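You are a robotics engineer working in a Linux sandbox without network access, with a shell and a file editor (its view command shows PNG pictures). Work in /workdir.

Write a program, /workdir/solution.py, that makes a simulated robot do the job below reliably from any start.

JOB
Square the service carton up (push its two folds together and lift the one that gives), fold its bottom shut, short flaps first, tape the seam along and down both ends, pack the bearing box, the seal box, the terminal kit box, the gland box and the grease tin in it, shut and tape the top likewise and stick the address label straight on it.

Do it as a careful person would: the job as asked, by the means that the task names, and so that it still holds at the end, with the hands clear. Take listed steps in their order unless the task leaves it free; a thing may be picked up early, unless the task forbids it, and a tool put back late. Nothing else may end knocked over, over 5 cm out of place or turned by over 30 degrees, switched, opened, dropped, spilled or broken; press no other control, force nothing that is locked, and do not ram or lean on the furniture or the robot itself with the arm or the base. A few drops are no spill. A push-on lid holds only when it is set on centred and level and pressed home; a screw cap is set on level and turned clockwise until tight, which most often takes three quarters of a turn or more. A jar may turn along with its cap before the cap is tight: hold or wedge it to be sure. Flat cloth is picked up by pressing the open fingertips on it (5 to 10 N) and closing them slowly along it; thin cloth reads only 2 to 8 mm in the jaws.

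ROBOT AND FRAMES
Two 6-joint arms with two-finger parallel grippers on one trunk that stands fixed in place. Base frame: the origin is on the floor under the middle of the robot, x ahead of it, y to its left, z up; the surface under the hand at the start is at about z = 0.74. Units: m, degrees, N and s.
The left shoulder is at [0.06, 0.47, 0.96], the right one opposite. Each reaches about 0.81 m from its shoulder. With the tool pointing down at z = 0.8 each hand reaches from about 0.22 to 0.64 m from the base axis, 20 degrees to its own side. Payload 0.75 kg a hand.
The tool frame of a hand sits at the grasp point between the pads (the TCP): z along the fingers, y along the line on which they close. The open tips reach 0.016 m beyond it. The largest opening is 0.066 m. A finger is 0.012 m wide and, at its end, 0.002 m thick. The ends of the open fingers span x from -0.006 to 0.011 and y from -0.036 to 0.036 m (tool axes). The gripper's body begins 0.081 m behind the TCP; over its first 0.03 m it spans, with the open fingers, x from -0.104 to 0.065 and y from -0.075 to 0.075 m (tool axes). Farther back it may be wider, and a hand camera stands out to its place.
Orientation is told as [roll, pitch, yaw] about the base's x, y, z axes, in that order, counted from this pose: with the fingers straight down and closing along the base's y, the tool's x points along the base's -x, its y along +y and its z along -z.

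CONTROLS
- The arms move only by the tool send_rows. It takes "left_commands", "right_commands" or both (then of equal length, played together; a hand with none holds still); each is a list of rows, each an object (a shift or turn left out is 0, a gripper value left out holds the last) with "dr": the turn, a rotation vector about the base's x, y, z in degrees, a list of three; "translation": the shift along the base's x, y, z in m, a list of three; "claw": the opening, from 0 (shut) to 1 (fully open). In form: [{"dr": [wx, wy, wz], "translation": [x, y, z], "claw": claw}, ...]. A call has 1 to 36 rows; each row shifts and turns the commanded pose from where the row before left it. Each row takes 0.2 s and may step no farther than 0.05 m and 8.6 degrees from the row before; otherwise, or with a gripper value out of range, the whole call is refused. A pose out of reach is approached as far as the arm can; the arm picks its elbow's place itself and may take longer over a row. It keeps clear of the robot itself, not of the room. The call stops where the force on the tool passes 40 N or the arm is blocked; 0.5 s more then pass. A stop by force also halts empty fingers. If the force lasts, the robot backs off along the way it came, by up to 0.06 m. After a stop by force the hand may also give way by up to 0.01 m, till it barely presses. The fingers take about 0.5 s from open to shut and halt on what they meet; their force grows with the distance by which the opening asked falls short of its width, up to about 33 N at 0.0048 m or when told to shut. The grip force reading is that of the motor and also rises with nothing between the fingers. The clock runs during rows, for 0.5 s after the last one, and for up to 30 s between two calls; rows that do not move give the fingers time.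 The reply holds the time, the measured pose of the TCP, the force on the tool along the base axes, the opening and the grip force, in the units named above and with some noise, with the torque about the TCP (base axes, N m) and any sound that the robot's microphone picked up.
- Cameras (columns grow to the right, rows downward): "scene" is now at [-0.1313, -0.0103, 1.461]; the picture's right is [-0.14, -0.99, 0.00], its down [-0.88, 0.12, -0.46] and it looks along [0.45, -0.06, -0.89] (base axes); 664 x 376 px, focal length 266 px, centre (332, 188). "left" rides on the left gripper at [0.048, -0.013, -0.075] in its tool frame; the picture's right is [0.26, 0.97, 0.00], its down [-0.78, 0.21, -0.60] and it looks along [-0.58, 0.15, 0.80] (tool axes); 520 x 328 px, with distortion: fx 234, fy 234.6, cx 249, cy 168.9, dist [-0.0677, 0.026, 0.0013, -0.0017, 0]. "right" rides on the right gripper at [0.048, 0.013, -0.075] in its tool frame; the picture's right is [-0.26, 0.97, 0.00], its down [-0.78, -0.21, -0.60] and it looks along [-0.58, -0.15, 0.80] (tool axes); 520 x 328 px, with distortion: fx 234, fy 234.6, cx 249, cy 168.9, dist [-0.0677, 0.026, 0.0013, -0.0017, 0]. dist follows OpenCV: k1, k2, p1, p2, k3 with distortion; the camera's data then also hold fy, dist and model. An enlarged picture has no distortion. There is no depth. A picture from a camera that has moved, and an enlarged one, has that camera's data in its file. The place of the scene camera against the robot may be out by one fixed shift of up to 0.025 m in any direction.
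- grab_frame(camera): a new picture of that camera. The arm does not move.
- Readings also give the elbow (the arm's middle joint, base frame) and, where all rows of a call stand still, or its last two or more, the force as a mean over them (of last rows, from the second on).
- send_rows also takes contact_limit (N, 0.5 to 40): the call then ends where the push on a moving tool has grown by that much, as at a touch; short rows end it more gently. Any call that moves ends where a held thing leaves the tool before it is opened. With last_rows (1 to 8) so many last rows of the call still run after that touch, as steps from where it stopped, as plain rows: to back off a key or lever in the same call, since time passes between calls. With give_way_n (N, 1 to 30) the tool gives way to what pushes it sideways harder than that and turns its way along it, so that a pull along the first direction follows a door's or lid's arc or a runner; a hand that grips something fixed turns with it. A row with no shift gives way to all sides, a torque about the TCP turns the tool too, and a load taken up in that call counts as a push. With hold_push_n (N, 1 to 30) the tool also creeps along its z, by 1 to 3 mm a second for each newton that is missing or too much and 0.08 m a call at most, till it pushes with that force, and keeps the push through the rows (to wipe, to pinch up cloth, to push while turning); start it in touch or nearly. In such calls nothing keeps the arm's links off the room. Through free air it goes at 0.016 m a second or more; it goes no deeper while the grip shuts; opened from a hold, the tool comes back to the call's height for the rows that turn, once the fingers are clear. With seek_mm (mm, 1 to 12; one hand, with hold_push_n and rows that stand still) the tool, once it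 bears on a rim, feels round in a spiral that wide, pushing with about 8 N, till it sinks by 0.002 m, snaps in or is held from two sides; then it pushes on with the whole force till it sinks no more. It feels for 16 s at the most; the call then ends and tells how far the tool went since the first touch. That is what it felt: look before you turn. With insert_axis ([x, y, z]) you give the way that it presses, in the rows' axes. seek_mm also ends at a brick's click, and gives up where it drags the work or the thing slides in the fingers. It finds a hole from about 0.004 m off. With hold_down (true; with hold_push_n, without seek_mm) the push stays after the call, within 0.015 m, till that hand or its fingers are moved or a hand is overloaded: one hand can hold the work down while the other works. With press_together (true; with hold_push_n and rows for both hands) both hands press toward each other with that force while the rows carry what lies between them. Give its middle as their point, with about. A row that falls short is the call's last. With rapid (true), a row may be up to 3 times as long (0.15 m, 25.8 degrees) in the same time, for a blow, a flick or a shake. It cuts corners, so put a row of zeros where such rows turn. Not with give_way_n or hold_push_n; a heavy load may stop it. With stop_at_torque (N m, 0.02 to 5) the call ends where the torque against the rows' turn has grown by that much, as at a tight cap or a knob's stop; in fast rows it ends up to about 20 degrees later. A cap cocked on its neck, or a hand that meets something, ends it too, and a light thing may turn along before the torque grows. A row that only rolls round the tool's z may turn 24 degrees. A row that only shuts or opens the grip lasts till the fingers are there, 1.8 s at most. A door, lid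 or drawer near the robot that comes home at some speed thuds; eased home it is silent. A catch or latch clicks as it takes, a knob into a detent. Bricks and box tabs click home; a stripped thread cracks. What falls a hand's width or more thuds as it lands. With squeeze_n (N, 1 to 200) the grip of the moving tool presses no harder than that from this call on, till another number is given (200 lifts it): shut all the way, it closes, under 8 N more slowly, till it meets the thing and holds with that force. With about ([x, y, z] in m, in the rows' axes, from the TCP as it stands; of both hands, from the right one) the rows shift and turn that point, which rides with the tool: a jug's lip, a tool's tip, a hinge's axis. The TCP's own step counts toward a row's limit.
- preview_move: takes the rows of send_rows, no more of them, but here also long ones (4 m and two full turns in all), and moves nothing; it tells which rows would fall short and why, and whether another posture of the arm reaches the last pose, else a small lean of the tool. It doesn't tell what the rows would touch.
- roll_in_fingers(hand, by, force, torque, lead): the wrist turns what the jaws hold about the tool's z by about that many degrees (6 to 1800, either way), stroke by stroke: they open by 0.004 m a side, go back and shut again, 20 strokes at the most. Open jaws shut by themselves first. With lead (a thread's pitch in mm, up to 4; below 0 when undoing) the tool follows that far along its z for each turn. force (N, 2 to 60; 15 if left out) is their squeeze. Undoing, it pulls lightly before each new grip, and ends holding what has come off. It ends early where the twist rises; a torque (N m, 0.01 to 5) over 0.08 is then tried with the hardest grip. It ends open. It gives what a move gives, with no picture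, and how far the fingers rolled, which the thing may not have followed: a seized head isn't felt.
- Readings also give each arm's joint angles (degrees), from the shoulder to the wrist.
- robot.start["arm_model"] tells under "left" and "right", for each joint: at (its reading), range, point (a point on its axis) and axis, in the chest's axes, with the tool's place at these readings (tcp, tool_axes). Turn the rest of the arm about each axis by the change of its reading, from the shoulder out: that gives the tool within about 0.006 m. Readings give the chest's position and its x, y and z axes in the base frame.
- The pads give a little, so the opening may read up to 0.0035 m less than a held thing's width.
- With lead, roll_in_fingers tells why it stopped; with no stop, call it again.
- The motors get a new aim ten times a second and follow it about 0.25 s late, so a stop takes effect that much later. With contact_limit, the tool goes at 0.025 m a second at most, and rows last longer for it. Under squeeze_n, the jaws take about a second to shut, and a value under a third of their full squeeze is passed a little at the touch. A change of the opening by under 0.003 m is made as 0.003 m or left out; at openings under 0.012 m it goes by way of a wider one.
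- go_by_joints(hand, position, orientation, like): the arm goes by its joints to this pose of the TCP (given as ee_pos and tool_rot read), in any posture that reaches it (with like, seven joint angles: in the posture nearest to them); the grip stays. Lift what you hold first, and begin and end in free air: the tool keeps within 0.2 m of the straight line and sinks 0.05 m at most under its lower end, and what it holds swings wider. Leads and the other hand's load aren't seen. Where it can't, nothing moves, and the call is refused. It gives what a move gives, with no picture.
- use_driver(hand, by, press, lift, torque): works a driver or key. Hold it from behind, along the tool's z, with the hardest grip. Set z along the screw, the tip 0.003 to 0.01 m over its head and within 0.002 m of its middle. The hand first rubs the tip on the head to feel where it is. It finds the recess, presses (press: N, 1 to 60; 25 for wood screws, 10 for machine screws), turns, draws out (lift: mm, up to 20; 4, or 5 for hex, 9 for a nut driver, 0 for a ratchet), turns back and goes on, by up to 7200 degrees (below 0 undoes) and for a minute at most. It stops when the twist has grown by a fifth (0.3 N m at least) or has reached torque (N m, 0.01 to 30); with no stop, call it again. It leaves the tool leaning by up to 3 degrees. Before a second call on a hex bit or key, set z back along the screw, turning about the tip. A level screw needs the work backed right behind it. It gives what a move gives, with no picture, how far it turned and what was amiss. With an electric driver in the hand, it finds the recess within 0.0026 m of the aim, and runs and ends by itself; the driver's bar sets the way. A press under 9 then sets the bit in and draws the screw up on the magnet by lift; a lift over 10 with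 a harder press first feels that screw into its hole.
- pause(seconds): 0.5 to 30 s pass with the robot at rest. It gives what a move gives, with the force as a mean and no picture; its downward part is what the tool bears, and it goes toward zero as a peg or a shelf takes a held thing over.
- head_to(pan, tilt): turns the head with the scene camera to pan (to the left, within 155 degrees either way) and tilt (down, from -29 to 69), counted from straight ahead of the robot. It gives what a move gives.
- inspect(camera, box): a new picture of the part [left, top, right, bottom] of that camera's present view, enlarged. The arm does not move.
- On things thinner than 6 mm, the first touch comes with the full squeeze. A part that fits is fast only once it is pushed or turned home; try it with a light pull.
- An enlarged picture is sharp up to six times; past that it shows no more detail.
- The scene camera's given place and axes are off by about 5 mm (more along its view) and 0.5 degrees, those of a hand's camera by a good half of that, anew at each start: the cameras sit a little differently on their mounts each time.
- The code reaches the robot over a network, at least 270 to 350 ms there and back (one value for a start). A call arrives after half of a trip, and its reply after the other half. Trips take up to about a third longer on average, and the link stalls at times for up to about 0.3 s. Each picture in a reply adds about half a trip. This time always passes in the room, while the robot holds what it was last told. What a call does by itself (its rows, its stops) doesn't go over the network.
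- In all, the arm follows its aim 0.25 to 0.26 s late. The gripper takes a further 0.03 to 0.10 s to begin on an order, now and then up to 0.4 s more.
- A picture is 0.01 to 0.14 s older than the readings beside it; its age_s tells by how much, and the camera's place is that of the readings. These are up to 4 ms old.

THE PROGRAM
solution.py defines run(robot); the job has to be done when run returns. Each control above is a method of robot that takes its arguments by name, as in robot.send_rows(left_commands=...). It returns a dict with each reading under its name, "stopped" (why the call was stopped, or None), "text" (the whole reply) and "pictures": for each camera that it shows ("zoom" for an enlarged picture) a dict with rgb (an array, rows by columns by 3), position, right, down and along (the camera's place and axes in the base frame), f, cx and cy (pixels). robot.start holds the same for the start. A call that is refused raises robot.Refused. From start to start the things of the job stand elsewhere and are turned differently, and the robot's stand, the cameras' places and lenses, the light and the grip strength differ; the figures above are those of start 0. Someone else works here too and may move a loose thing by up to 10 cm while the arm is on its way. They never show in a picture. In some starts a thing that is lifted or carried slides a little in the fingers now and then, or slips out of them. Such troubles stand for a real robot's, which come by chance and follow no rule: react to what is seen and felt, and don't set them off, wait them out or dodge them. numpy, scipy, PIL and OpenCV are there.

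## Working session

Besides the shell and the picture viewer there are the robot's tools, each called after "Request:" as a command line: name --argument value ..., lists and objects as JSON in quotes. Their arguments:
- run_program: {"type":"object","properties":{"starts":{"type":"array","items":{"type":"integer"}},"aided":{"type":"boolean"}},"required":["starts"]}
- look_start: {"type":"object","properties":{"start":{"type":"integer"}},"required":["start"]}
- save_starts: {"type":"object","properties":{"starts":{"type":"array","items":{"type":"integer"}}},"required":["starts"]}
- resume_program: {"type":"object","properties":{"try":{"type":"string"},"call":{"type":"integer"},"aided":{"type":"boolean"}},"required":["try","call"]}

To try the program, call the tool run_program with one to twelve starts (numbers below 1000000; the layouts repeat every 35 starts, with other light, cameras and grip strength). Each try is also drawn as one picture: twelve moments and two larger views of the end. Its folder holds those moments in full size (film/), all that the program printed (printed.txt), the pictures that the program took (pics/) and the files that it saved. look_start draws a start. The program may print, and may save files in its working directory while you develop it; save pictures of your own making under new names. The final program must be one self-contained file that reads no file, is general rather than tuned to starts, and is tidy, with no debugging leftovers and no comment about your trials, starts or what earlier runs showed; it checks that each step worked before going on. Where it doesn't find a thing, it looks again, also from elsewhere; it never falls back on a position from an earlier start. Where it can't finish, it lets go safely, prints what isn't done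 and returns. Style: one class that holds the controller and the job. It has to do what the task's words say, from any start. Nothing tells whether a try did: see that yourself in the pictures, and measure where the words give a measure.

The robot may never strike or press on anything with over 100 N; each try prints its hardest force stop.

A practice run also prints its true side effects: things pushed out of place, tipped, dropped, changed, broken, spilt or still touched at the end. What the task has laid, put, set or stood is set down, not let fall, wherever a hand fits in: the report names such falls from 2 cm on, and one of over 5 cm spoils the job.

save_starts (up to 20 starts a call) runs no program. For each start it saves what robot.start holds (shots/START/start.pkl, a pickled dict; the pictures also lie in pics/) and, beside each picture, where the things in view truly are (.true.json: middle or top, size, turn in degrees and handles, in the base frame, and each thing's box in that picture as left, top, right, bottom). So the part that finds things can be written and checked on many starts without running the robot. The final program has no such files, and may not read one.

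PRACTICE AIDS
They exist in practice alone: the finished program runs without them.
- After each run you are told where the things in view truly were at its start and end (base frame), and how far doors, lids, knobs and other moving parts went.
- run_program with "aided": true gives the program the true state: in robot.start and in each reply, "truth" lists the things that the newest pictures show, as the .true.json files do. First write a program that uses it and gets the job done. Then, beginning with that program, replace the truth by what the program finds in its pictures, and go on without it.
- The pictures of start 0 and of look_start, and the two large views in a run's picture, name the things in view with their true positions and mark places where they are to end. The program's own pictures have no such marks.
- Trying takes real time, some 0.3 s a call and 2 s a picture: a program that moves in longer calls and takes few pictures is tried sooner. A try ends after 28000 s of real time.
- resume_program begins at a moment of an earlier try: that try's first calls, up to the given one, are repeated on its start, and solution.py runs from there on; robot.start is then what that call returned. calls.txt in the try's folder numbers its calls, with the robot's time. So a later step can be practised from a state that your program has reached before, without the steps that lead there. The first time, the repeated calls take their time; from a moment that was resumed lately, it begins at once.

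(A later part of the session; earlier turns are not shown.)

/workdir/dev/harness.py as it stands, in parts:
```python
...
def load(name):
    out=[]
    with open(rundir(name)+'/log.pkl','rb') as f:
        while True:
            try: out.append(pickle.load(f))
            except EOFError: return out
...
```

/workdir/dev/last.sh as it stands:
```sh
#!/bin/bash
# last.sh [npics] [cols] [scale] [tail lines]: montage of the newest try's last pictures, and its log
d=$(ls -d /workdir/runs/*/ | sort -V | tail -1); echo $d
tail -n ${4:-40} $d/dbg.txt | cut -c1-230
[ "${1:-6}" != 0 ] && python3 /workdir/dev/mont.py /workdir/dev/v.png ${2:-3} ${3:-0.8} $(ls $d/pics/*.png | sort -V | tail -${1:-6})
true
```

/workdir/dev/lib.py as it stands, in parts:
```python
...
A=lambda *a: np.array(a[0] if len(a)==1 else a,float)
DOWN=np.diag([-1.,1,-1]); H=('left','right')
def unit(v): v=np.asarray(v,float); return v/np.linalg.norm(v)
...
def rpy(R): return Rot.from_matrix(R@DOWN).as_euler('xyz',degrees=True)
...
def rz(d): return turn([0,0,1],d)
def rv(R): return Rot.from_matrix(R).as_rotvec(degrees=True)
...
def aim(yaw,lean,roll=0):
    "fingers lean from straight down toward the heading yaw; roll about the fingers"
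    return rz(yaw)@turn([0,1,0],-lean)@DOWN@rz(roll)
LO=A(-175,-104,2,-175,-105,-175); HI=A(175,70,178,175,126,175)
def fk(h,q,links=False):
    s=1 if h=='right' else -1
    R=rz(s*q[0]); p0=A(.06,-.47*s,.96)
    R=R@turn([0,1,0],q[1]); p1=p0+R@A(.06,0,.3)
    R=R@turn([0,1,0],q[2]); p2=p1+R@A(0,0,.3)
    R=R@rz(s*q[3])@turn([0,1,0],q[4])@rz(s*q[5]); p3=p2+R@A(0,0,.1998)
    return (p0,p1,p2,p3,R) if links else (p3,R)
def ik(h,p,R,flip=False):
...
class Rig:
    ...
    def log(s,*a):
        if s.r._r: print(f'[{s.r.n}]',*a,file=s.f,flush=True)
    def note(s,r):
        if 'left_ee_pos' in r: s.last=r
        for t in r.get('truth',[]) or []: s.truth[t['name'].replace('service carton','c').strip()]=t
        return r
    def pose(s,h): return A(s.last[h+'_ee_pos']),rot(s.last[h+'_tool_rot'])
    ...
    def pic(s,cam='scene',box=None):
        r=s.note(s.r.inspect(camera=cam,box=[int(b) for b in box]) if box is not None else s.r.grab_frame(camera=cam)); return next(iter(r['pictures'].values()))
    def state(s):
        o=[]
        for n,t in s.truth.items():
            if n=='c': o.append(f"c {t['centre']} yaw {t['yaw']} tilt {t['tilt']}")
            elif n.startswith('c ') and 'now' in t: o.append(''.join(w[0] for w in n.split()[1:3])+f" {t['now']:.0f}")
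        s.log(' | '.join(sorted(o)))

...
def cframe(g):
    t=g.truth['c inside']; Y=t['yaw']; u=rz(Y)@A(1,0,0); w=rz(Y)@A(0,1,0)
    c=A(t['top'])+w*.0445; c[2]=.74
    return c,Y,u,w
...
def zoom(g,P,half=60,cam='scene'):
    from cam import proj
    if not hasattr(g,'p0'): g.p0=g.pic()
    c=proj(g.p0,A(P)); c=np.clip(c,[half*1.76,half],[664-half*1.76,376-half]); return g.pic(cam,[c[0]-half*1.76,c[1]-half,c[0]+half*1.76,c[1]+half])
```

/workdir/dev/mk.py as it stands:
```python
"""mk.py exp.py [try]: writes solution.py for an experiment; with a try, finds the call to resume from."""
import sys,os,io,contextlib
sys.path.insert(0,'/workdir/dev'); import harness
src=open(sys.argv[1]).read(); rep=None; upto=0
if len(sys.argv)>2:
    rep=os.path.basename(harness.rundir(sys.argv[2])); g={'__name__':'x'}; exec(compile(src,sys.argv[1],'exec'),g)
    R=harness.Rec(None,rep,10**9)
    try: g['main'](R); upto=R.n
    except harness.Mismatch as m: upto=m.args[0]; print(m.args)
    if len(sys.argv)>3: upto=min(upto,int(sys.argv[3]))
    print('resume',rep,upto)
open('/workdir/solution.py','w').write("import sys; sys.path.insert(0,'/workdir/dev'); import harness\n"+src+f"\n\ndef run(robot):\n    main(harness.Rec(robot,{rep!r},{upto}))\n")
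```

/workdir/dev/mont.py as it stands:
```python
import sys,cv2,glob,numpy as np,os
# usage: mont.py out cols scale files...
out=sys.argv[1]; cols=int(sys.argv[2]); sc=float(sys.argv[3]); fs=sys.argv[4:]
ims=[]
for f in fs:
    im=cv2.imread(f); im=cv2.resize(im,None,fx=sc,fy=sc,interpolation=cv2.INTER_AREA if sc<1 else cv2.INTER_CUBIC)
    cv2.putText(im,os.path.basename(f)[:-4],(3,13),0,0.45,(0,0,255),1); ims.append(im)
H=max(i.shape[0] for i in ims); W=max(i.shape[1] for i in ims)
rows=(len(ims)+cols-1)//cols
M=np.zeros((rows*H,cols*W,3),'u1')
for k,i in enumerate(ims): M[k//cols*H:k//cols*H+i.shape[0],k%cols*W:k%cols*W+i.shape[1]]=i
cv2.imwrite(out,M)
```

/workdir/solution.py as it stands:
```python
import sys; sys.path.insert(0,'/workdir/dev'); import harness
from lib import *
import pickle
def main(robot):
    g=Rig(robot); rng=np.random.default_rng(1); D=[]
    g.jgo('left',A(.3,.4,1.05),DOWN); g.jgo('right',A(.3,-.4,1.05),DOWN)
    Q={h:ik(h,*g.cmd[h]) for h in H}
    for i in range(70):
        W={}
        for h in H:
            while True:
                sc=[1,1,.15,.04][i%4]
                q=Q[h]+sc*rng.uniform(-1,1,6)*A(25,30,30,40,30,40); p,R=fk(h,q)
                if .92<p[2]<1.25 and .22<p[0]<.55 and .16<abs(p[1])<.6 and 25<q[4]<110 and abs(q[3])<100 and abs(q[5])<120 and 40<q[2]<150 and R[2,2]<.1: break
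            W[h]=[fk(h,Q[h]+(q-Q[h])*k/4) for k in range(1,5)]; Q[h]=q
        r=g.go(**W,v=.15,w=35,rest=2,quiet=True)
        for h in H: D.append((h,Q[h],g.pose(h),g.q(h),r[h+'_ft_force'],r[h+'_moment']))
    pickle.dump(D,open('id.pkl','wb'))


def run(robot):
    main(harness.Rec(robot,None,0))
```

```bash
cd /workdir; cat > /tmp/a.py <<'E'
import sys,pickle; sys.path.insert(0,'dev')
from lib import *
import harness
D=pickle.load(open('runs/016_start8/id.pkl','rb')); L=harness.load('016_start8')
d=[x for x in D if x[0]=='left']
for i,x in enumerate(d[:40]):
    qm=ik('left',*x[2]); print(i,x[1].round(),(qm-x[1]).round(1),np.sign(x[1]-d[i-1][1]).astype(int), L[i+3][2]['text'].count('\n'), round(L[i+3][2]['t']-L[i+2][2]['t']-.2*len(L[i+3][1]['left_commands']),2))
print(L[5][2]['text'])
E
python3 /tmp/a.py; cat runs/016_start8/dbg.txt | cut -c1-250
```

```text
0 [17.  6. 92. 36. 76. 10.] [ 0.1  0.2  0.7 -0.5 -0.   0.3] [-1  1 -1  1  1 -1] 23 0.9
1 [  2.  -8. 107.  18.  76.  49.] [ 0.   1.4  0.   0.1  0.  -0.2] [-1 -1  1 -1 -1  1] 23 0.8
2 [  2. -11. 108.  22.  77.  54.] [ 0.   1.1  0.2 -0.4  0.   0. ] [ 1 -1  1  1  1  1] 23 0.9
3 [  2. -12. 109.  22.  77.  54.] [ 0.   1.   0.1 -0.2 -0.1 -0. ] [ 1 -1  1  1  1  1] 23 0.8
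4 [-13. -37. 130.  51.  99.  52.] [-0.   0.4 -0.1 -0.5 -0.1  0.2] [-1 -1  1  1  1 -1] 23 0.9
5 [-27. -29. 148.  88.  78.  51.] [-0.5  0.1 -0.3 -1.1  0.9  0.2] [-1  1  1  1 -1 -1] 23 0.8
6 [-26. -32. 147.  82.  76.  50.] [-0.6  0.5  0.7 -0.   0.4  0.1] [ 1 -1 -1 -1 -1 -1] 23 0.9
7 [-25. -31. 148.  81.  76.  49.] [-0.3  0.1  0.  -0.3  0.1  0.2] [ 1  1  1 -1  1 -1] 23 0.8
8 [-45. -49. 135.  66.  65.  55.] [-0.4  0.5  0.8 -0.3  0.5 -0. ] [-1 -1 -1 -1 -1  1] 23 0.9
9 [-38. -37. 136.  51.  59.  90.] [-0.4 -0.   0.2  0.2  0.4 -0.5] [ 1  1  1 -1 -1  1] 23 0.8
10 [-39. -37. 132.  51.  63.  88.] [-0.3  0.1  0.8  0.   0.3 -0. ] [-1  1 -1 -1  1 -1] 23 0.9
11 [-38. -38. 133.  51.  64.  88.] [-0.2  0.6 -0.  -0.4 -0.   0.1] [ 1 -1  1  1  1  1] 23 0.9
12 [-57. -55. 137.  42.  81.  96.] [ 0.2  0.4 -0.1 -0.1  0.   0. ] [-1 -1  1 -1  1  1] 23 0.8
13 [-71. -60. 134.  73.  70.  58.] [-1.2  0.5  0.5  0.1  1.4 -0.4] [-1 -1 -1  1 -1 -1] 23 0.9
14 [-68. -59. 131.  68.  70.  53.] [-0.9 -0.3  0.9  0.2  0.6 -0.1] [ 1  1 -1 -1 -1 -1] 23 0.8
15 [-68. -58. 130.  67.  69.  55.] [-1.6 -0.   0.9  0.8  1.7 -1. ] [ 1  1 -1 -1 -1  1] 23 0.9
16 [-52. -60. 116.  50.  96.  92.] [-4.   0.1  0.7  2.   2.5 -2.3] [ 1 -1 -1 -1  1  1] 23 0.8
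17 [-49. -35.  87.  23. 109.  83.] [-0.4 -0.1  0.8  0.4 -0.1 -0.1] [ 1  1 -1 -1  1 -1] 23 0.9
18 [-48. -33.  89.  20. 110.  87.] [-0.1 -0.  -0.1 -0.1 -0.2 -0.2] [ 1  1  1 -1  1  1] 23 0.8
19 [-47. -33.  89.  19. 109.  88.] [-0.6  0.2  0.5  0.4  0.3 -0.5] [ 1 -1 -1 -1 -1  1] 23 0.9
20 [-27. -19.  83.  17. 108. 118.] [-0.5 -0.2  1.   0.1  0.2 -0.5] [ 1  1 -1 -1 -1  1] 23 0.8
21 [ -8. -33. 112.   9. 108.  92.] [-0.9  0.6  0.2  0.2  0.1 -0.7] [ 1 -1  1 -1 -1 -1] 23 0.9
22 [-11. -32. 116.   8. 103.  89.] [-0.3  0.3 -0.1  0.1  0.5 -0.1] [-1  1  1 -1 -1 -1] 23 0.8
23 [-11. -32. 116.   8. 103.  90.] [-0.2  0.1  0.1 -0.1  0.  -0.3] [-1  1  1 -1  1  1] 23 0.9
24 [-12. -44. 120.  -3.  80.  91.] [-0.4  0.6 -0.2  0.5  0.6 -0.3] [-1 -1  1 -1 -1  1] 23 0.9
25 [-16. -26. 105.  25.  93.  68.] [-0.1 -0.   0.7 -0.2  0.   0.1] [-1  1 -1  1  1 -1] 23 0.8
26 [-17. -27. 107.  23.  95.  66.] [-0.1  0.9 -0.2  0.   0.1 -0. ] [-1 -1  1 -1  1 -1] 23 0.9
27 [-17. -27. 108.  23.  96.  67.] [-0.3  0.4 -0.2  0.1  0.1 -0.4] [-1  1  1 -1  1  1] 23 0.8
28 [ -2. -37.  98.  -8.  92.  36.] [-0.4  0.8  0.5  0.4  0.5  0.1] [ 1 -1 -1 -1 -1 -1] 23 0.9
29 [-26. -47. 124.  15.  86.  64.] [-0.3  0.5 -0.1 -0.2  0.4 -0.3] [-1 -1  1  1 -1  1] 23 0.8
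30 [-28. -43. 123.  11.  85.  67.] [-0.1  0.1  0.7 -0.1  0.2 -0.2] [-1  1 -1 -1 -1  1] 23 0.9
31 [-27. -42. 122.  11.  85.  68.] [-0.6 -0.   0.8  0.2  0.1 -0.8] [ 1  1 -1 -1  1  1] 23 0.8
32 [-10. -21. 115.  28. 106.  40.] [-0.1  0.2  0.5 -0.5 -0.   0.2] [ 1  1 -1  1  1 -1] 23 0.9
33 [ -7. -10. 104.  57. 101.  12.] [-0.  -0.   0.7 -0.7  0.1  0.6] [ 1  1 -1  1 -1 -1] 23 0.8
34 [ -8. -13. 103.  63. 102.  13.] [ 0.1  0.8  0.8 -0.8 -0.2  0.1] [-1 -1 -1  1  1  1] 23 0.9
35 [ -7. -14. 104.  62. 101.  14.] [-0.2  0.9  0.1 -0.  -0.   0. ] [ 1 -1  1 -1 -1  1] 23 0.8
36 [-20.  -5. 106.  67.  84.  -0.] [-0.   0.2 -0.1 -0.8  0.6  0.7] [-1  1  1  1 -1 -1] 23 0.9
37 [-22.  -1.  97.  45.  61.   5.] [ 0.1  0.2  0.6 -0.4  0.6  0.2] [-1  1 -1 -1 -1  1] 23 0.8
38 [-23.  -5.  99.  46.  66.   6.] [ 0.2  1.4 -0.  -0.7 -0.   0.5] [-1 -1  1  1  1  1] 23 0.9
39 [-24.  -4.  98.  46.  67.   5.] [-0.   0.5  0.3 -0.   0.3  0.3] [-1  1 -1 -1  1 -1] 23 0.9
t: 11.5
left_ee_pos: [0.3818, 0.3872, 1.0404]
left_tool_rot: [-16.9, 13.8, 53.3]
left_ft_force: [9.0, -0.5, 2.2]
left_mean force: [8.88, -0.35, 1.52]
left_moment: [0.08, 0.15, -0.11]
left_opening: 0.066
left_gripper_force: 0.1
left_joint angles: [2.2, -10.3, 0.0, 107.9, 21.3, 76.6, 53.6]
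left_elbow: [0.0651, 0.4699, 1.2662]
right_ee_pos: [0.3659, -0.3557, 1.0821]
right_tool_rot: [-50.2, -38.3, 23.2]
right_ft_force: [-0.6, -1.5, 0.6]
right_mean force: [-1.12, -2.04, 0.03]
right_moment: [0.24, 0.11, 0.23]
right_opening: 0.066
right_gripper_force: 0.0
right_joint angles: [52.4, -12.2, 0.0, 118.3, -60.4, 83.6, 60.7]
right_elbow: [0.0571, -0.4741, 1.2661]
left joints allow a turn about the tool's z of: [220.0, -120.0]
right joints allow a turn about the tool's z of: [110.0, -230.0]
chest position: [0.0002, -0.0001, 0.9602]
chest axes: [[1.0, 0.0, 0.0], [0.0, 1.0, 0.0], [0.0, 0.0, 1.0]]
head pan, tilt: [-5.3, 48.9]
[1] jgo left [0.3  0.4  1.05] err [ 1.6 -1.7 -4. ] [ 0.3  0.5 -0.1] [ 17. -20. 113.  -0.  87.  16.] None
[2] jgo right [ 0.3  -0.4   1.05] err [ 0.4  0.4 -3.8] [-0.3  1.  -0.1] [ 16. -20. 113.   0.  88.  16.] None
```

```bash
cd /workdir
cat > dev/rig.py <<'E'
from lib import *
from cam import *
KJ=A(78,180,180,50,50,20)
def jac(h,q):
    s=1 if h=='right' else -1
    p0,p1,p2,p3,R=fk(h,q,True); R1=rz(s*q[0]); y=R1[:,1]; f=unit(p2-p1); w=R@rz(-s*q[5])[:,1]
    ax=[s*Z,y,y,s*f,w,s*R[:,2]]; pt=[p0,p0,p1,p2,p2,p2]
    return np.array([np.r_[np.cross(a,p3-p),a] for a,p in zip(ax,pt)]).T
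def slerp(a,b,t): return (a[0]+(b[0]-a[0])*t, Rot.from_rotvec(rv(b[1]@a[1].T)*t,degrees=True).as_matrix()@a[1])
class Short(Exception): pass
class Rig2(Rig):
    def __init__(s,robot):
        Rig.__init__(s,robot)
        s.aim=dict(s.cmd); s.way={h:np.zeros(6) for h in H}; s.push={h:np.zeros(6) for h in H}; s.trim={h:np.zeros(6) for h in H}
        s.flip={h:False for h in H}; s.load={h:np.zeros(3) for h in H}; s.wt={h:0. for h in H}
    def joints(s,h,P,near=None):
        q=ik(h,P[0],P[1],s.flip[h])
        if q is None or (q<LO).any() or (q>HI).any(): raise Short(f'{h} {P[0]} {rpy(P[1]).round()} {q}')
        return q
    def lead(s,h,P,q,way,push):
        J=jac(h,q); l=J[2]
        sag=A(0,-.15-2.2*l[1],.45,-2.6*l[3],-1.2*l[4],0); fr=A(.15,.1+1.15*abs(l[1]),.32,.18,.22,.1)
        W=push+np.r_[Z*s.wt[h],np.cross(P[1]@s.load[h],Z*s.wt[h])]
        p,R=fk(h,q-sag+fr*way+np.degrees(J.T@W/KJ))
        return p+s.trim[h][:3],Rot.from_rotvec(s.trim[h][3:],degrees=True).as_matrix()@R
    def mv(s,left=None,right=None,v=.15,w=35,rest=1,claw=None,push=None,quiet=True,fric=1.,rows=1,**kw):
        W={h:([x] if isinstance(x,tuple) else list(x)) for h,x in (('left',left),('right',right)) if x is not None}
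        for h in (push or {}): W.setdefault(h,[s.aim[h]])
        path={h:[s.aim[h]] for h in W}
        for k in range(max(map(len,W.values()))):
            T={h:W[h][min(k,len(W[h])-1)] for h in W}; cur={h:path[h][-1] for h in W}
            T={h:(cur[h][0] if T[h][0] is None else A(T[h][0]),cur[h][1] if T[h][1] is None else T[h][1]) for h in W}
            n=max(rows,int(np.ceil(max(max(np.linalg.norm(T[h][0]-cur[h][0])/v,np.linalg.norm(rv(T[h][1]@cur[h][1].T))/w) for h in W)/.2-1e-6)))
            for h in W: path[h]+=[slerp(cur[h],T[h],(i+1)/n) for i in range(n)]
        plan={}
        for h in W:
            f0=s.push[h]; f1=f0 if h not in (push or {}) else np.r_[push[h],np.zeros(6)][:6]
            q0=s.joints(h,path[h][0]) ; way=s.way[h]; N=len(path[h])-1; out=[]; last=s.cmd[h]
            for i,P in enumerate(path[h][1:]):
                q=s.joints(h,P); way=np.clip(way+(q-q0)/.04,-1,1); q0=q; f=f0+(f1-f0)*(i+1)/N
                out.append((P,s.lead(h,P,q,way*fric,f),way,f))
            plan[h]=out
        seq={h:[] for h in W}; cur={h:s.cmd[h] for h in W}
        for i in range(N):
            m=max(1,int(np.ceil(max(max(np.linalg.norm(plan[h][i][1][0]-cur[h][0])/.049,np.linalg.norm(rv(plan[h][i][1][1]@cur[h][1].T))/8.5) for h in W))))
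            for h in W:
                a=cur[h]
                for j in range(m):
                    b=slerp(a,plan[h][i][1],(j+1)/m)
                    seq[h].append(({'translation':(b[0]-cur[h][0]).tolist(),'dr':rv(b[1]@cur[h][1].T).tolist()},plan[h][i],b)); cur[h]=b
        for h in W:
            seq[h]+=[({},)+seq[h][-1][1:] for _ in range(rest)]
            c=claw.get(h) if isinstance(claw,dict) else claw
            if c is not None: seq[h][0][0]['claw']=float(c)
        N=len(seq[h])
        for i in range(0,N,36):
            r=s.note(s.r.send_rows(**{h+'_commands':[x[0] for x in seq[h][i:i+36]] for h in W},**kw))
            for h in W: _,(s.aim[h],_,s.way[h],s.push[h]),s.cmd[h]=seq[h][min(i+36,N)-1]
            extra=[l for l in r['text'].split('\n') if not l.startswith(('stopped','stops so far','t:','left_','right_','chest','head','left joints','right joints'))]
            if extra: s.log(extra)
            if r['stopped'] or 'out of reach' in r['text']:
                s.log('STOPPED',(r['stopped'] or '')[:120])
                for h in W: s.cmd[h]=s.aim[h]=s.pose(h); s.push[h]=np.zeros(6); s.trim[h]=np.zeros(6)
                break
        if not quiet: s.show(*W)
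        return r
    def by(s,left=None,right=None,**kw):
        return s.mv(**{h:(s.aim[h][0]+A(d),None) for h,d in (('left',left),('right',right)) if d is not None},**kw)
    def err(s,h):
        p,R=s.pose(h); return np.r_[p-s.aim[h][0],rv(R@s.aim[h][1].T)]
    def felt(s,h):
        "force the hand exerts, from the joints' deflection"
        q=ik(h,*s.pose(h),s.flip[h]); qa=ik(h,*s.aim[h],s.flip[h]); J=jac(h,q)
        tau=np.radians(qa-q)*KJ+J.T@s.push[h]; wgt=1/A(.25,.8,.7,.2,.2,.1)
        return np.linalg.lstsq(J[:3].T*wgt[:,None],tau*wgt,rcond=None)[0]
    def show(s,*hs):
        for h in hs or H:
            e=s.err(h); s.log(h[0],s.pose(h)[0],'err',(e[:3]*1e3).round(1),e[3:].round(1),'felt',s.felt(h).round(1),'F',s.last[h+'_ft_force'],'q',s.q(h).round().astype(int),s.last[h+'_opening'])
    def settle(s,*hs,n=2,tol=.0008,free=None):
        for i in range(n):
            todo=[]
            for h in hs:
                e=s.err(h)
                if free is not None: e[:3]-=free*(free@e[:3])
                if np.linalg.norm(e[:3])>tol:
                    e[:3]=np.clip(e[:3],-.008,.008); e[3:]=np.clip(e[3:],-2,2)
                    s.trim[h]=s.trim[h]-e*.9; todo.append(h)
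            if not todo: return
            s.mv(**{h:s.aim[h] for h in todo})
    def jgo(s,h,p,R,flip=False):
        s.flip[h]=flip; P=(A(p),R); s.trim[h]=np.zeros(6); s.push[h]=np.zeros(6); s.way[h]=np.zeros(6)
        q=s.joints(h,P); c=s.lead(h,P,q,s.way[h],s.push[h])
        r=s.note(s.r.go_by_joints(hand=h,position=c[0].tolist(),orientation=rpy(c[1]).tolist(),like=np.insert(q,2,0).tolist()))
        s.aim[h]=P; s.cmd[h]=c
        if r['stopped']: s.log('JGO STOPPED',r['stopped'])
        return r
    def park(s):
        s.jgo('left',A(.25,.5,1.08),DOWN); s.jgo('right',A(.25,-.5,1.08),DOWN); s.r.head_to(pan=0,tilt=55); s.p0=s.pic()
    def down(s,h,d=-Z,step=.003,most=.03):
        "step along d until the tool stops following; the aim ends where it touched"
        p=s.pose(h)[0]
        for i in range(int(most/step)):
            s.by(**{h:d*step},v=.03); n=s.pose(h)[0]; m=(n-p)@d; p=n
            if m<step*.45 and i: break
        s.log('touch',h,p,(s.err(h)[:3]*1e3).round(1),i); s.aim[h]=(s.aim[h][0]+d*(s.err(h)[:3]@d),s.aim[h][1]); return p
E
python3 - <<'E'
import sys; sys.path.insert(0,'dev')
import lib,rig,numpy as np
q=np.array([20,10,90,30,50,-20.])
for h in lib.H: print(np.abs(lib.jac(h,q)-rig.jac(h,q)).max())
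E
cat > dev/e5.py <<'E'
from rig import *
def main(robot):
    g=Rig2(robot); g.park(); g.state()
    c,Y,u,w=cframe(g); P=lambda a,b,z:c+a*u+b*w+z*Z
    RL=aim(Y,42,-90); RR=aim(Y+180,42,90); T=tip
    g.mv(left=T(P(-.13,.03,.12),RL),right=T(P(.302,.03,.12),RR),claw=0,quiet=False)
    g.mv(left=T(P(-.13,.03,.015),RL),right=T(P(.302,.03,.015),RR),v=.08,quiet=False); g.settle(*H); g.show()
    pl=g.down('left'); pr=g.down('right')
    g.by(left=Z*.0012,right=Z*.0075); g.settle(*H,n=3); g.show()
    for k in range(6):
        g.by(left=u*.003,right=-u*.004,v=.03); g.settle(*H,n=1,free=u); g.show()
    zoom(g,P(-.12,0,0),35); zoom(g,P(.29,0,0),35); g.state()
    for h in H: g.aim[h]=g.pose(h)
    g.mv(push={'left':u*8-Z*6,'right':-u*8},rows=4,fric=0); g.show()
    g.by(right=Z*.012,v=.02,fric=0); g.show(); zoom(g,P(.08,0,0),70); g.state()
    for f in (14,20,25,30,34):
        g.mv(push={'left':u*f-Z*8,'right':-u*f},rows=4,fric=0); g.show(); zoom(g,P(.08,0,0),70); g.state()
        if g.truth['c left wall']['now']>5: break
E
python3 dev/mk.py dev/e5.py
```

```text
4.1828955013312186e-06
4.1828955013312186e-06
```

Request:
run_program --starts '[21]' --aided true

```text
start 21: the program ran to its end; ended at 56 s after 40 calls; force stops 1, the hardest at 40 N; side effects: none; picture: runs/017_start21/film.png
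truly, at the start (base frame, m): service carton middle [0.44, 0.035, 0.742], turned -90.0 degrees; bearing box middle [0.418, 0.226, 0.757], turned -71.0 degrees; service carton inside top [0.395, 0.035, 0.828], turned -90.0 degrees; seal box middle [0.474, 0.336, 0.752], turned 170.0 degrees; terminal kit box middle [0.316, 0.41, 0.758], turned 76.0 degrees; gland box middle [0.322, 0.205, 0.756], turned 61.0 degrees; grease tin middle [0.32, -0.32, 0.758], turned -90.0 degrees; address label middle [0.59, 0.28, 0.815], turned -90.0 degrees; service carton front bottom flap middle [0.346, 0.035, 0.742], turned to 0.0 degrees (shut 90.0, open 0.0); service carton left bottom flap middle [0.35, 0.07, 0.749], turned to 0.0 degrees (shut 90.0, open 0.0); service carton back bottom flap middle [0.346, -0.135, 0.752], turned to 0.0 degrees (shut 90.0, open 0.0); service carton left wall middle [0.44, 0.07, 0.749], turned to 2.0 degrees (shut 90.0, open 0.0); service carton back wall middle [0.44, -0.135, 0.752], turned to 178.0 degrees (shut 90.0, open 0.0); label feeder middle [0.616, 0.28, 0.777], turned -90.0 degrees; service carton left top flap middle [0.53, 0.07, 0.749], turned to 0.0 degrees (shut 90.0, open 0.0); service carton front top flap middle [0.534, 0.035, 0.742], turned to 0.0 degrees (shut 90.0, open 0.0)
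truly, at the end (base frame, m): service carton middle [0.44, 0.035, 0.742], turned -90.0 degrees; bearing box middle [0.418, 0.226, 0.757], turned -71.0 degrees; service carton inside top [0.395, 0.035, 0.828], turned -90.0 degrees; seal box middle [0.474, 0.336, 0.752], turned 170.0 degrees; terminal kit box middle [0.316, 0.41, 0.758], turned 76.0 degrees; gland box middle [0.322, 0.205, 0.756], turned 61.0 degrees; grease tin middle [0.32, -0.32, 0.758], turned -90.0 degrees; address label middle [0.59, 0.28, 0.815], turned -90.0 degrees; service carton left wall middle [0.44, 0.07, 0.749], turned to 2.0 degrees (shut 90.0, open 0.0); service carton back wall middle [0.44, -0.135, 0.752], turned to 178.0 degrees (shut 90.0, open 0.0); service carton left bottom flap middle [0.35, 0.07, 0.749], turned to 0.0 degrees (shut 90.0, open 0.0); service carton front bottom flap middle [0.346, 0.035, 0.742], turned to 0.0 degrees (shut 90.0, open 0.0); service carton right bottom flap middle [0.35, -0.17, 0.745], turned to -0.0 degrees (shut 90.0, open 0.0); service carton back bottom flap middle [0.346, -0.135, 0.752], turned to 0.0 degrees (shut 90.0, open 0.0); service carton left top flap middle [0.53, 0.07, 0.749], turned to 0.0 degrees (shut 90.0, open 0.0); service carton back top flap middle [0.534, -0.135, 0.752], turned to 0.0 degrees (shut 90.0, open 0.0)
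truly, parts that move: service carton front bottom flap turns from 90 (shut) to 0 (open) degrees: 0 at the start, 0 to 0 on the way, 0 at the end; service carton left bottom flap turns from 90 (shut) to 0 (open) degrees: 0 at the start, 0 to 0 on the way, 0 at the end; service carton back bottom flap turns from 90 (shut) to 0 (open) degrees: 0 at the start, 0 to 0 on the way, 0 at the end; service carton left wall turns from 90 (shut) to 0 (open) degrees: 2 at the start, 2 to 2 on the way, 2 at the end; service carton back wall turns from 90 (shut) to 0 (open) degrees: 178 at the start, 178 to 178 on the way, 178 at the end; service carton left top flap turns from 90 (shut) to 0 (open) degrees: 0 at the start, 0 to 0 on the way, 0 at the end; service carton front top flap turns from 90 (shut) to 0 (open) degrees: 0 at the start, 0 to 0 on the way, 0 at the end; service carton back top flap turns from 90 (shut) to 0 (open) degrees: 0 at the start, 0 to 0 on the way, 0 at the end
```

```bash
cd /workdir; dev/last.sh 6 3 0.8 60
```

```text
/workdir/runs/017_start21/
[4] bb 0 | bw 178 | c [0.44, 0.035, 0.742] yaw -90.0 tilt 0 | fb 0 | ft 0 | lb 0 | lt 0 | lw 2
[5] l [0.4706 0.1752 0.8716] err [ 1.1 -0.5 -0.3] [-0.  -0.1 -0.1] felt [-0.3  0.3  0.2] F [-1.0, 0.3, 2.1] q [ 21  29  97  53  51 -13] 0.0
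[5] r [ 0.4694 -0.2787  0.8706] err [-0.1 -1.  -1.3] [ 0.1  0.1 -0.2] felt [-0.5  0.1  0.2] F [-7.3, -0.9, 2.0] q [  8  25 104  52  57 -24] 0.0
[6] STOPPED stopped in row 8 (right hand): the force on the tool passed its limit at 40 N (the readings are from after the stop); th
[6] l [0.4682 0.1764 0.7671] err [0. 0. 0.] [0. 0. 0.] felt [0. 0. 0.] F [1.7, -0.7, -3.7] q [ 21  42  97  64  44 -28] 0.0
[6] r [ 0.4817 -0.2738  0.7924] err [0. 0. 0.] [0. 0. 0.] felt [0. 0. 0.] F [-0.1, -0.1, 2.0] q [  8  36 103  61  50 -35] 0.0
[6] l [0.4682 0.1764 0.7671] err [0. 0. 0.] [0. 0. 0.] felt [0. 0. 0.] F [1.7, -0.7, -3.7] q [ 21  42  97  64  44 -28] 0.0
[6] r [ 0.4817 -0.2738  0.7924] err [0. 0. 0.] [0. 0. 0.] felt [0. 0. 0.] F [-0.1, -0.1, 2.0] q [  8  36 103  61  50 -35] 0.0
[8] touch left [0.471  0.1729 0.7701] [ 2.8 -3.5  9. ] 1
[10] touch right [ 0.4856 -0.2717  0.794 ] [3.9 2.1 7.6] 1
[14] l [0.469  0.1769 0.7749] err [0.8 0.5 3.6] [-0.1 -0.3 -0.1] felt [ 1.1 -1.3 -2.2] F [-5.5, 2.8, 4.0] q [ 21  41  98  63  44 -27] 0.0
[14] r [ 0.4828 -0.2743  0.8052] err [ 1.1 -0.5  3.7] [ 0.2 -0.4  0. ] felt [ 0.7  0.8 -2.3] F [-2.9, -0.2, 3.0] q [  8  34 104  60  51 -34] 0.0
[16] l [0.468  0.1743 0.7645] err [-0.2  0.9 -6.8] [ 0.1  0.3 -0. ] felt [-1.7  1.4  3.1] F [5.5, -3.1, -2.6] q [ 22  42  97  63  44 -28] 0.0
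[16] r [ 0.4838 -0.2711  0.7996] err [ 2.1 -1.3 -1.9] [ 0.1 -0.  -0.5] felt [-1.8 -0.4  0.9] F [1.1, -0.2, 0.3] q [  8  35 103  60  50 -34] 0.0
[18] l [0.4673 0.1746 0.7644] err [-0.9  4.2 -6.9] [ 0.3  0.5 -0. ] felt [ 0.2 -1.2  1.8] F [5.4, -1.9, -7.2] q [ 22  42  97  63  44 -27] 0.0
[18] r [ 0.4814 -0.2681  0.7986] err [-0.3 -2.3 -2.9] [-0.4  0.5 -0.2] felt [0.8 1.  1.4] F [-5.9, -0.1, -0.6] q [  9  35 103  60  50 -33] 0.0
[20] l [0.468  0.171  0.7698] err [-0.2  3.6 -1.5] [ 0.2  0.2 -0. ] felt [ 1.4 -2.3 -0.6] F [5.4, -2.0, -6.1] q [ 22  42  97  63  44 -26] 0.0
[20] r [ 0.4821 -0.2615  0.801 ] err [ 0.4  0.3 -0.5] [ 0.4 -0.2  0.3] felt [-0.2 -0.1 -1.1] F [-2.1, 0.1, 0.6] q [ 10  35 103  61  50 -34] 0.0
[21] l [0.4677 0.1677 0.7713] err [-0.5  3.3  0. ] [ 0.1  0.1 -0. ] felt [ 1.6 -2.4 -1.4] F [0.5, 0.3, -4.8] q [ 22  42  97  63  44 -26] 0.0
[21] r [ 0.4822 -0.2587  0.8014] err [ 0.5 -0.9 -0.1] [ 0.4 -0.2  0.2] felt [ 0.2  0.7 -1.7] F [-7.1, -1.9, 3.8] q [ 10  35 103  61  50 -33] 0.0
[23] l [0.4694 0.1647 0.7734] err [1.2 3.3 2.1] [-0.  -0.2  0. ] felt [ 1.6 -2.7 -2.3] F [-1.6, 0.7, -2.5] q [ 23  42  96  63  44 -26] 0.0
[23] r [ 0.4821 -0.2558  0.8012] err [ 0.4 -2.  -0.3] [ 0.4 -0.3  0.1] felt [ 0.   0.9 -1.7] F [-4.8, -1.9, 3.2] q [ 10  36 103  61  50 -33] 0.0
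[25] l [0.4705 0.1616 0.7752] err [2.3 3.2 3.9] [-0.2 -0.5 -0.1] felt [ 1.6 -2.9 -3.5] F [-2.1, 1.9, 1.5] q [ 23  42  96  63  44 -26] 0.0
[25] r [ 0.4816 -0.2511  0.8016] err [-0.1 -1.3  0.1] [ 0.4 -0.2  0.2] felt [ 0.5  0.9 -1.9] F [-6.5, -2.3, 3.6] q [ 11  36 103  62  50 -33] 0.0
[27] bb 0 | bt 0 | bw 178 | c [0.44, 0.035, 0.742] yaw -90.0 tilt 0 | fb 0 | ft 0 | lb 0 | lt 0 | lw 2 | rb -0
[28] l [0.4593 0.1486 0.775 ] err [-11.2 -13.   -0.2] [-0.3  0.1 -1.8] felt [-0.1 -1.9 -3.6] F [3.3, -2.2, -2.7] q [ 25  42  96  64  44 -26] 0.0
[28] r [ 0.4723 -0.2344  0.8031] err [-9.3 16.7  1.5] [0.8 0.1 2.3] felt [0.4 1.5 0.4] F [-0.1, -0.4, -2.4] q [ 13  36 103  62  50 -34] 0.0
[29] l [0.4591 0.1485 0.775 ] err [-11.4 -13.1  -0.2] [-0.3  0.1 -1.8] felt [-0.1 -1.8 -3.6] F [3.0, -1.3, -2.2] q [ 25  42  96  64  44 -26] 0.0
[29] r [ 0.4709 -0.2329  0.8116] err [-10.7  18.2  -2. ] [0.9 0.8 2. ] felt [-0.6  0.   2. ] F [4.0, 0.5, -6.9] q [ 13  34 103  61  51 -31] 0.0
[30] bb 0 | bt 0 | bw 178 | c [0.44, 0.035, 0.742] yaw -90.0 tilt 0 | fb 0 | ft 0 | lb 0 | lt 0 | lw 2 | rb -0
[31] l [0.4476 0.136  0.7758] err [-22.9 -25.6   0.6] [-0.7  0.7 -3.7] felt [ 2.5 -4.  -5.4] F [-6.0, 3.0, -0.1] q [ 27  42  96  64  44 -26] 0.0
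[31] r [ 0.4638 -0.2186  0.8155] err [-17.8  32.5   1.9] [1.8 0.7 3.7] felt [-0.2  0.3  1. ] F [5.1, 1.4, -7.0] q [ 15  34 103  62  51 -32] 0.0
[32] bb 0 | bt 0 | bw 178 | c [0.44, 0.035, 0.742] yaw -90.0 tilt 0 | fb 0 | ft 0 | lb 0 | lt 0 | lw 2 | rb -0
[33] l [0.4376 0.1209 0.7779] err [-32.9 -40.7   2.7] [-1.5  0.8 -5.1] felt [ 1.6 -1.9 -3.8] F [2.5, -1.7, -3.2] q [ 28  42  96  65  44 -26] 0.0
[33] r [ 0.4553 -0.2048  0.8182] err [-26.3  46.3   4.6] [2.6 1.1 5.4] felt [1.5 1.3 0.1] F [3.8, 1.1, -4.5] q [ 17  34 103  63  52 -32] 0.0
[34] bb 0 | bt 0 | bw 178 | c [0.44, 0.035, 0.742] yaw -90.0 tilt 0 | fb 0 | ft 0 | lb 0 | lt 0 | lw 2 | rb -0
[35] l [0.428  0.1109 0.779 ] err [-42.5 -50.7   3.8] [-1.8  1.3 -6.2] felt [ 3.  -2.6 -3.2] F [-0.8, 0.0, -3.7] q [ 30  42  96  65  45 -26] 0.0
[35] r [ 0.4469 -0.1916  0.8208] err [-34.7  59.5   7.2] [3.4 1.3 7.1] felt [ 2.8  0.9 -0.5] F [-2.2, -0.5, -4.6] q [ 18  34 103  64  53 -32] 0.0
[36] bb 0 | bt 0 | bw 178 | c [0.44, 0.035, 0.742] yaw -90.0 tilt 0 | fb 0 | ft 0 | lb 0 | lt 0 | lw 2 | rb -0
[37] l [0.4175 0.0993 0.7806] err [-53.  -62.3   5.4] [-2.3  1.8 -7.8] felt [ 5.3 -3.5 -3.1] F [-1.0, 0.4, -3.3] q [ 32  42  96  66  45 -26] 0.0
[37] r [ 0.4394 -0.1803  0.8231] err [-42.2  70.8   9.5] [3.8 1.9 8.5] felt [ 5.2  2.1 -0.9] F [-0.2, -0.6, -4.3] q [ 20  34 102  64  53 -32] 0.0
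[38] bb 0 | bt 0 | bw 178 | c [0.44, 0.035, 0.742] yaw -90.0 tilt 0 | fb 0 | ft 0 | lb 0 | lt 0 | lw 2 | rb -0
[39] l [0.4097 0.0896 0.7827] err [-60.8 -72.    7.5] [-2.7  1.8 -9. ] felt [ 6.4 -3.1 -2.4] F [-0.6, 0.7, -3.3] q [ 33  42  96  66  46 -26] 0.0
[39] r [ 0.4336 -0.1706  0.8253] err [-48.   80.5  11.7] [4.3 1.9 9.4] felt [ 5.3  1.2 -0.5] F [4.2, 1.4, -5.3] q [ 21  34 102  64  53 -32] 0.0
[40] bb 0 | bt 0 | bw 178 | c [0.44, 0.035, 0.742] yaw -90.0 tilt 0 | fb 0 | ft 0 | lb 0 | lt 0 | lw 2 | rb -0
```

View /workdir/runs/017_start21/film.png

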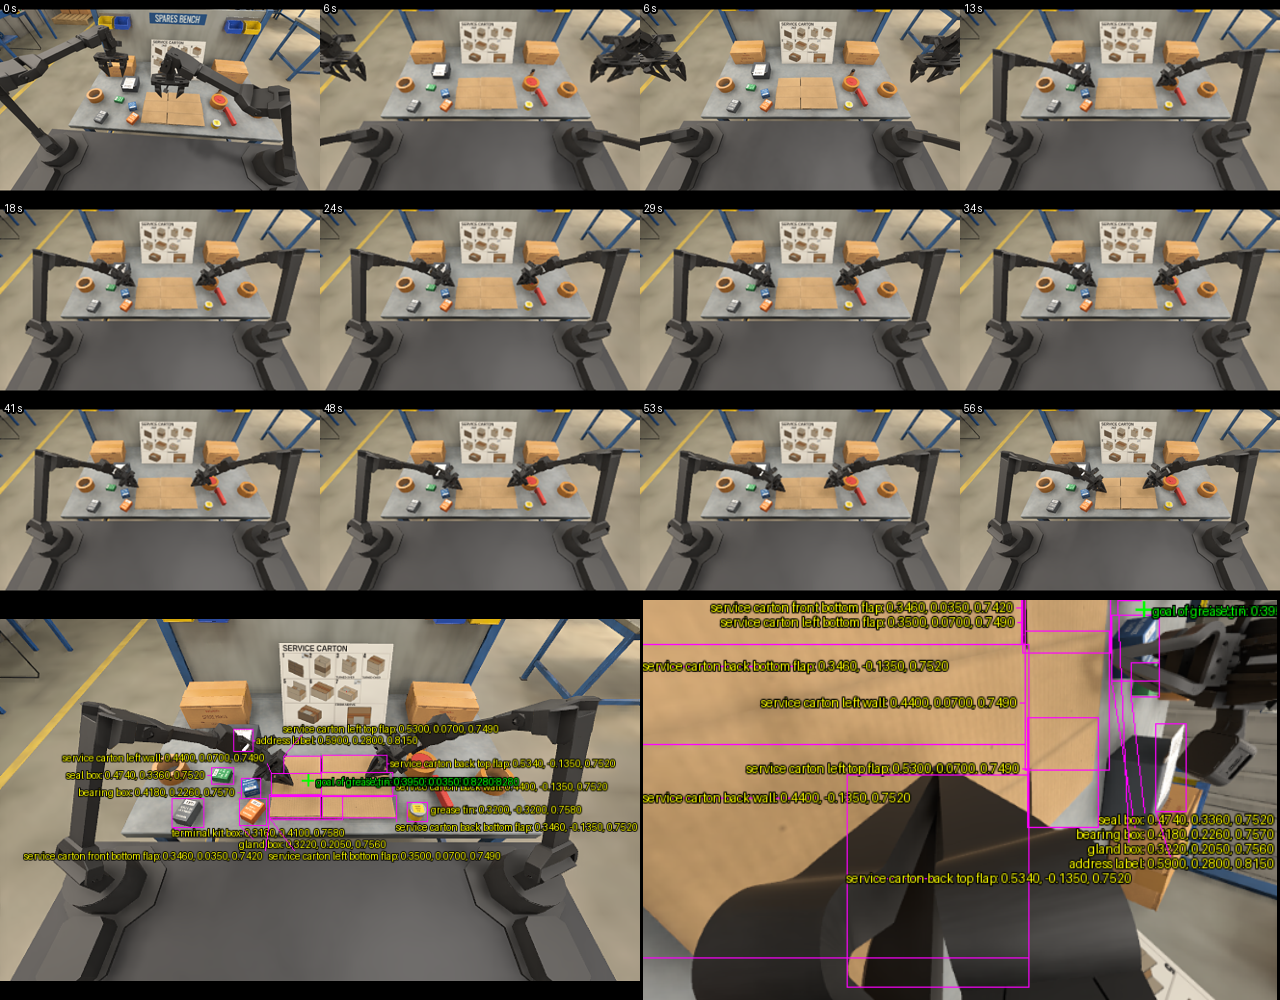

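```bash
cd /workdir; python3 - <<'E'
s=open('dev/rig.py').read()
a=s.index('    def settle('); b=s.index('    def jgo(')
s=s[:a]+'''    def settle(s,*hs,n=2,tol=.001,free=None):
        for i in range(n):
            todo=[]
            for h in hs:
                e=s.err(h)[:3]
                if free is not None: e-=free*(free@e)
                if np.linalg.norm(e)>tol:
                    d=np.degrees(np.linalg.solve(jac(h,s.joints(h,s.aim[h]))[:3,:3],-np.clip(e,-.008,.008)))
                    big=np.abs(d)>.04; s.way[h]=s.way[h].copy(); flip=big&(s.way[h][:3]*d<0)
                    s.trim[h][:3]+=d*big*np.where(flip,.5,1); s.way[h][:3][big]=np.sign(d[big]); todo.append(h)
            if not todo: return
            s.mv(**{h:s.aim[h] for h in todo})
'''+s[b:]
s=s.replace('''        p,R=fk(h,q-sag+fr*way+np.degrees(J.T@W/KJ))
        return p+s.trim[h][:3],Rot.from_rotvec(s.trim[h][3:],degrees=True).as_matrix()@R''','''        return fk(h,q-sag+fr*way+np.degrees(J.T@W/KJ)+s.trim[h])''')
open('dev/rig.py','w').write(s)
E
cat > dev/e5.py <<'E'
from rig import *
def main(robot):
    g=Rig2(robot); g.park(); g.state()
    c,Y,u,w=cframe(g); P=lambda a,b,z:c+a*u+b*w+z*Z
    RL=aim(Y,22,0); RR=aim(Y+180,22,0); T=tip
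    g.mv(left=T(P(-.133,0,.12),RL),right=T(P(.304,-.01,.12),RR),claw=.6,quiet=False)
    g.mv(left=T(P(-.133,0,.015),RL),right=T(P(.304,-.01,.015),RR),v=.08,quiet=False); g.settle(*H); g.show()
    pl=g.down('left'); pr=g.down('right')
    g.by(left=Z*.001,right=Z*.007); g.show(); g.settle(*H,n=3); g.show()
    for k in range(6):
        g.by(left=u*.003,right=-u*.004,v=.03); g.settle(*H,n=1,free=u); g.show()
    zoom(g,P(-.12,0,0),35); zoom(g,P(.29,0,0),35); g.state()
    for h in H: g.aim[h]=g.pose(h)
    g.mv(push={'left':u*8-Z*6,'right':-u*8},rows=4,fric=0); g.show()
    g.by(right=Z*.012,v=.02,fric=0); g.show(); zoom(g,P(.08,0,0),70); g.state()
    for f in (14,20,25,30,34):
        g.mv(push={'left':u*f-Z*8,'right':-u*f},rows=4,fric=0); g.show(); zoom(g,P(.08,0,0),70); g.state()
        if g.truth['c left wall']['now']>5: break
E
python3 dev/mk.py dev/e5.py
```

```text
(no output)
```

Request:
run_program --starts '[21]' --aided true

```text
start 21: the program ran to its end; ended at 63 s after 45 calls; force stops 0; side effects: none; picture: runs/018_start21/film.png
truly, at the start (base frame, m): service carton middle [0.44, 0.035, 0.742], turned -90.0 degrees; bearing box middle [0.418, 0.226, 0.757], turned -71.0 degrees; service carton inside top [0.395, 0.035, 0.828], turned -90.0 degrees; seal box middle [0.474, 0.336, 0.752], turned 170.0 degrees; terminal kit box middle [0.316, 0.41, 0.758], turned 76.0 degrees; gland box middle [0.322, 0.205, 0.756], turned 61.0 degrees; grease tin middle [0.32, -0.32, 0.758], turned -90.0 degrees; address label middle [0.59, 0.28, 0.815], turned -90.0 degrees; service carton front bottom flap middle [0.346, 0.035, 0.742], turned to 0.0 degrees (shut 90.0, open 0.0); service carton left bottom flap middle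 [0.35, 0.07, 0.749], turned to 0.0 degrees (shut 90.0, open 0.0); service carton back bottom flap middle [0.346, -0.135, 0.752], turned to 0.0 degrees (shut 90.0, open 0.0); service carton left wall middle [0.44, 0.07, 0.749], turned to 2.0 degrees (shut 90.0, open 0.0); service carton back wall middle [0.44, -0.135, 0.752], turned to 178.0 degrees (shut 90.0, open 0.0); label feeder middle [0.616, 0.28, 0.777], turned -90.0 degrees; service carton left top flap middle [0.53, 0.07, 0.749], turned to 0.0 degrees (shut 90.0, open 0.0); service carton front top flap middle [0.534, 0.035, 0.742], turned to 0.0 degrees (shut 90.0, open 0.0)
truly, at the end (base frame, m): service carton middle [0.432, 0.04, 0.742], turned -90.0 degrees; bearing box middle [0.418, 0.226, 0.757], turned -71.0 degrees; service carton inside top [0.388, 0.04, 0.828], turned -90.0 degrees; seal box middle [0.474, 0.336, 0.752], turned 170.0 degrees; terminal kit box middle [0.316, 0.41, 0.758], turned 76.0 degrees; gland box middle [0.322, 0.205, 0.756], turned 61.0 degrees; grease tin middle [0.32, -0.32, 0.758], turned -90.0 degrees; address label middle [0.59, 0.28, 0.815], turned -90.0 degrees; service carton left wall middle [0.432, 0.075, 0.749], turned to 2.0 degrees (shut 90.0, open 0.0); service carton left bottom flap middle [0.342, 0.075, 0.749], turned to 0.0 degrees (shut 90.0, open 0.0); service carton right bottom flap middle [0.344, -0.166, 0.745], turned to -0.0 degrees (shut 90.0, open 0.0); service carton back wall middle [0.433, -0.13, 0.752], turned to 178.0 degrees (shut 90.0, open 0.0); service carton back bottom flap middle [0.34, -0.13, 0.752], turned to 0.0 degrees (shut 90.0, open 0.0); service carton front bottom flap middle [0.338, 0.039, 0.742], turned to 0.0 degrees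 (shut 90.0, open 0.0); service carton left top flap middle [0.522, 0.076, 0.749], turned to 0.0 degrees (shut 90.0, open 0.0); service carton front top flap middle [0.526, 0.041, 0.742], turned to 0.0 degrees (shut 90.0, open 0.0)
truly, parts that move: service carton front bottom flap turns from 90 (shut) to 0 (open) degrees: 0 at the start, 0 to 0 on the way, 0 at the end; service carton left bottom flap turns from 90 (shut) to 0 (open) degrees: 0 at the start, 0 to 0 on the way, 0 at the end; service carton back bottom flap turns from 90 (shut) to 0 (open) degrees: 0 at the start, 0 to 0 on the way, 0 at the end; service carton left wall turns from 90 (shut) to 0 (open) degrees: 2 at the start, 2 to 2 on the way, 2 at the end; service carton back wall turns from 90 (shut) to 0 (open) degrees: 178 at the start, 178 to 178 on the way, 178 at the end; service carton left top flap turns from 90 (shut) to 0 (open) degrees: 0 at the start, 0 to 0 on the way, 0 at the end; service carton front top flap turns from 90 (shut) to 0 (open) degrees: 0 at the start, 0 to 0 on the way, 0 at the end; service carton back top flap turns from 90 (shut) to 0 (open) degrees: 0 at the start, 0 to 0 on the way, 0 at the end
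```

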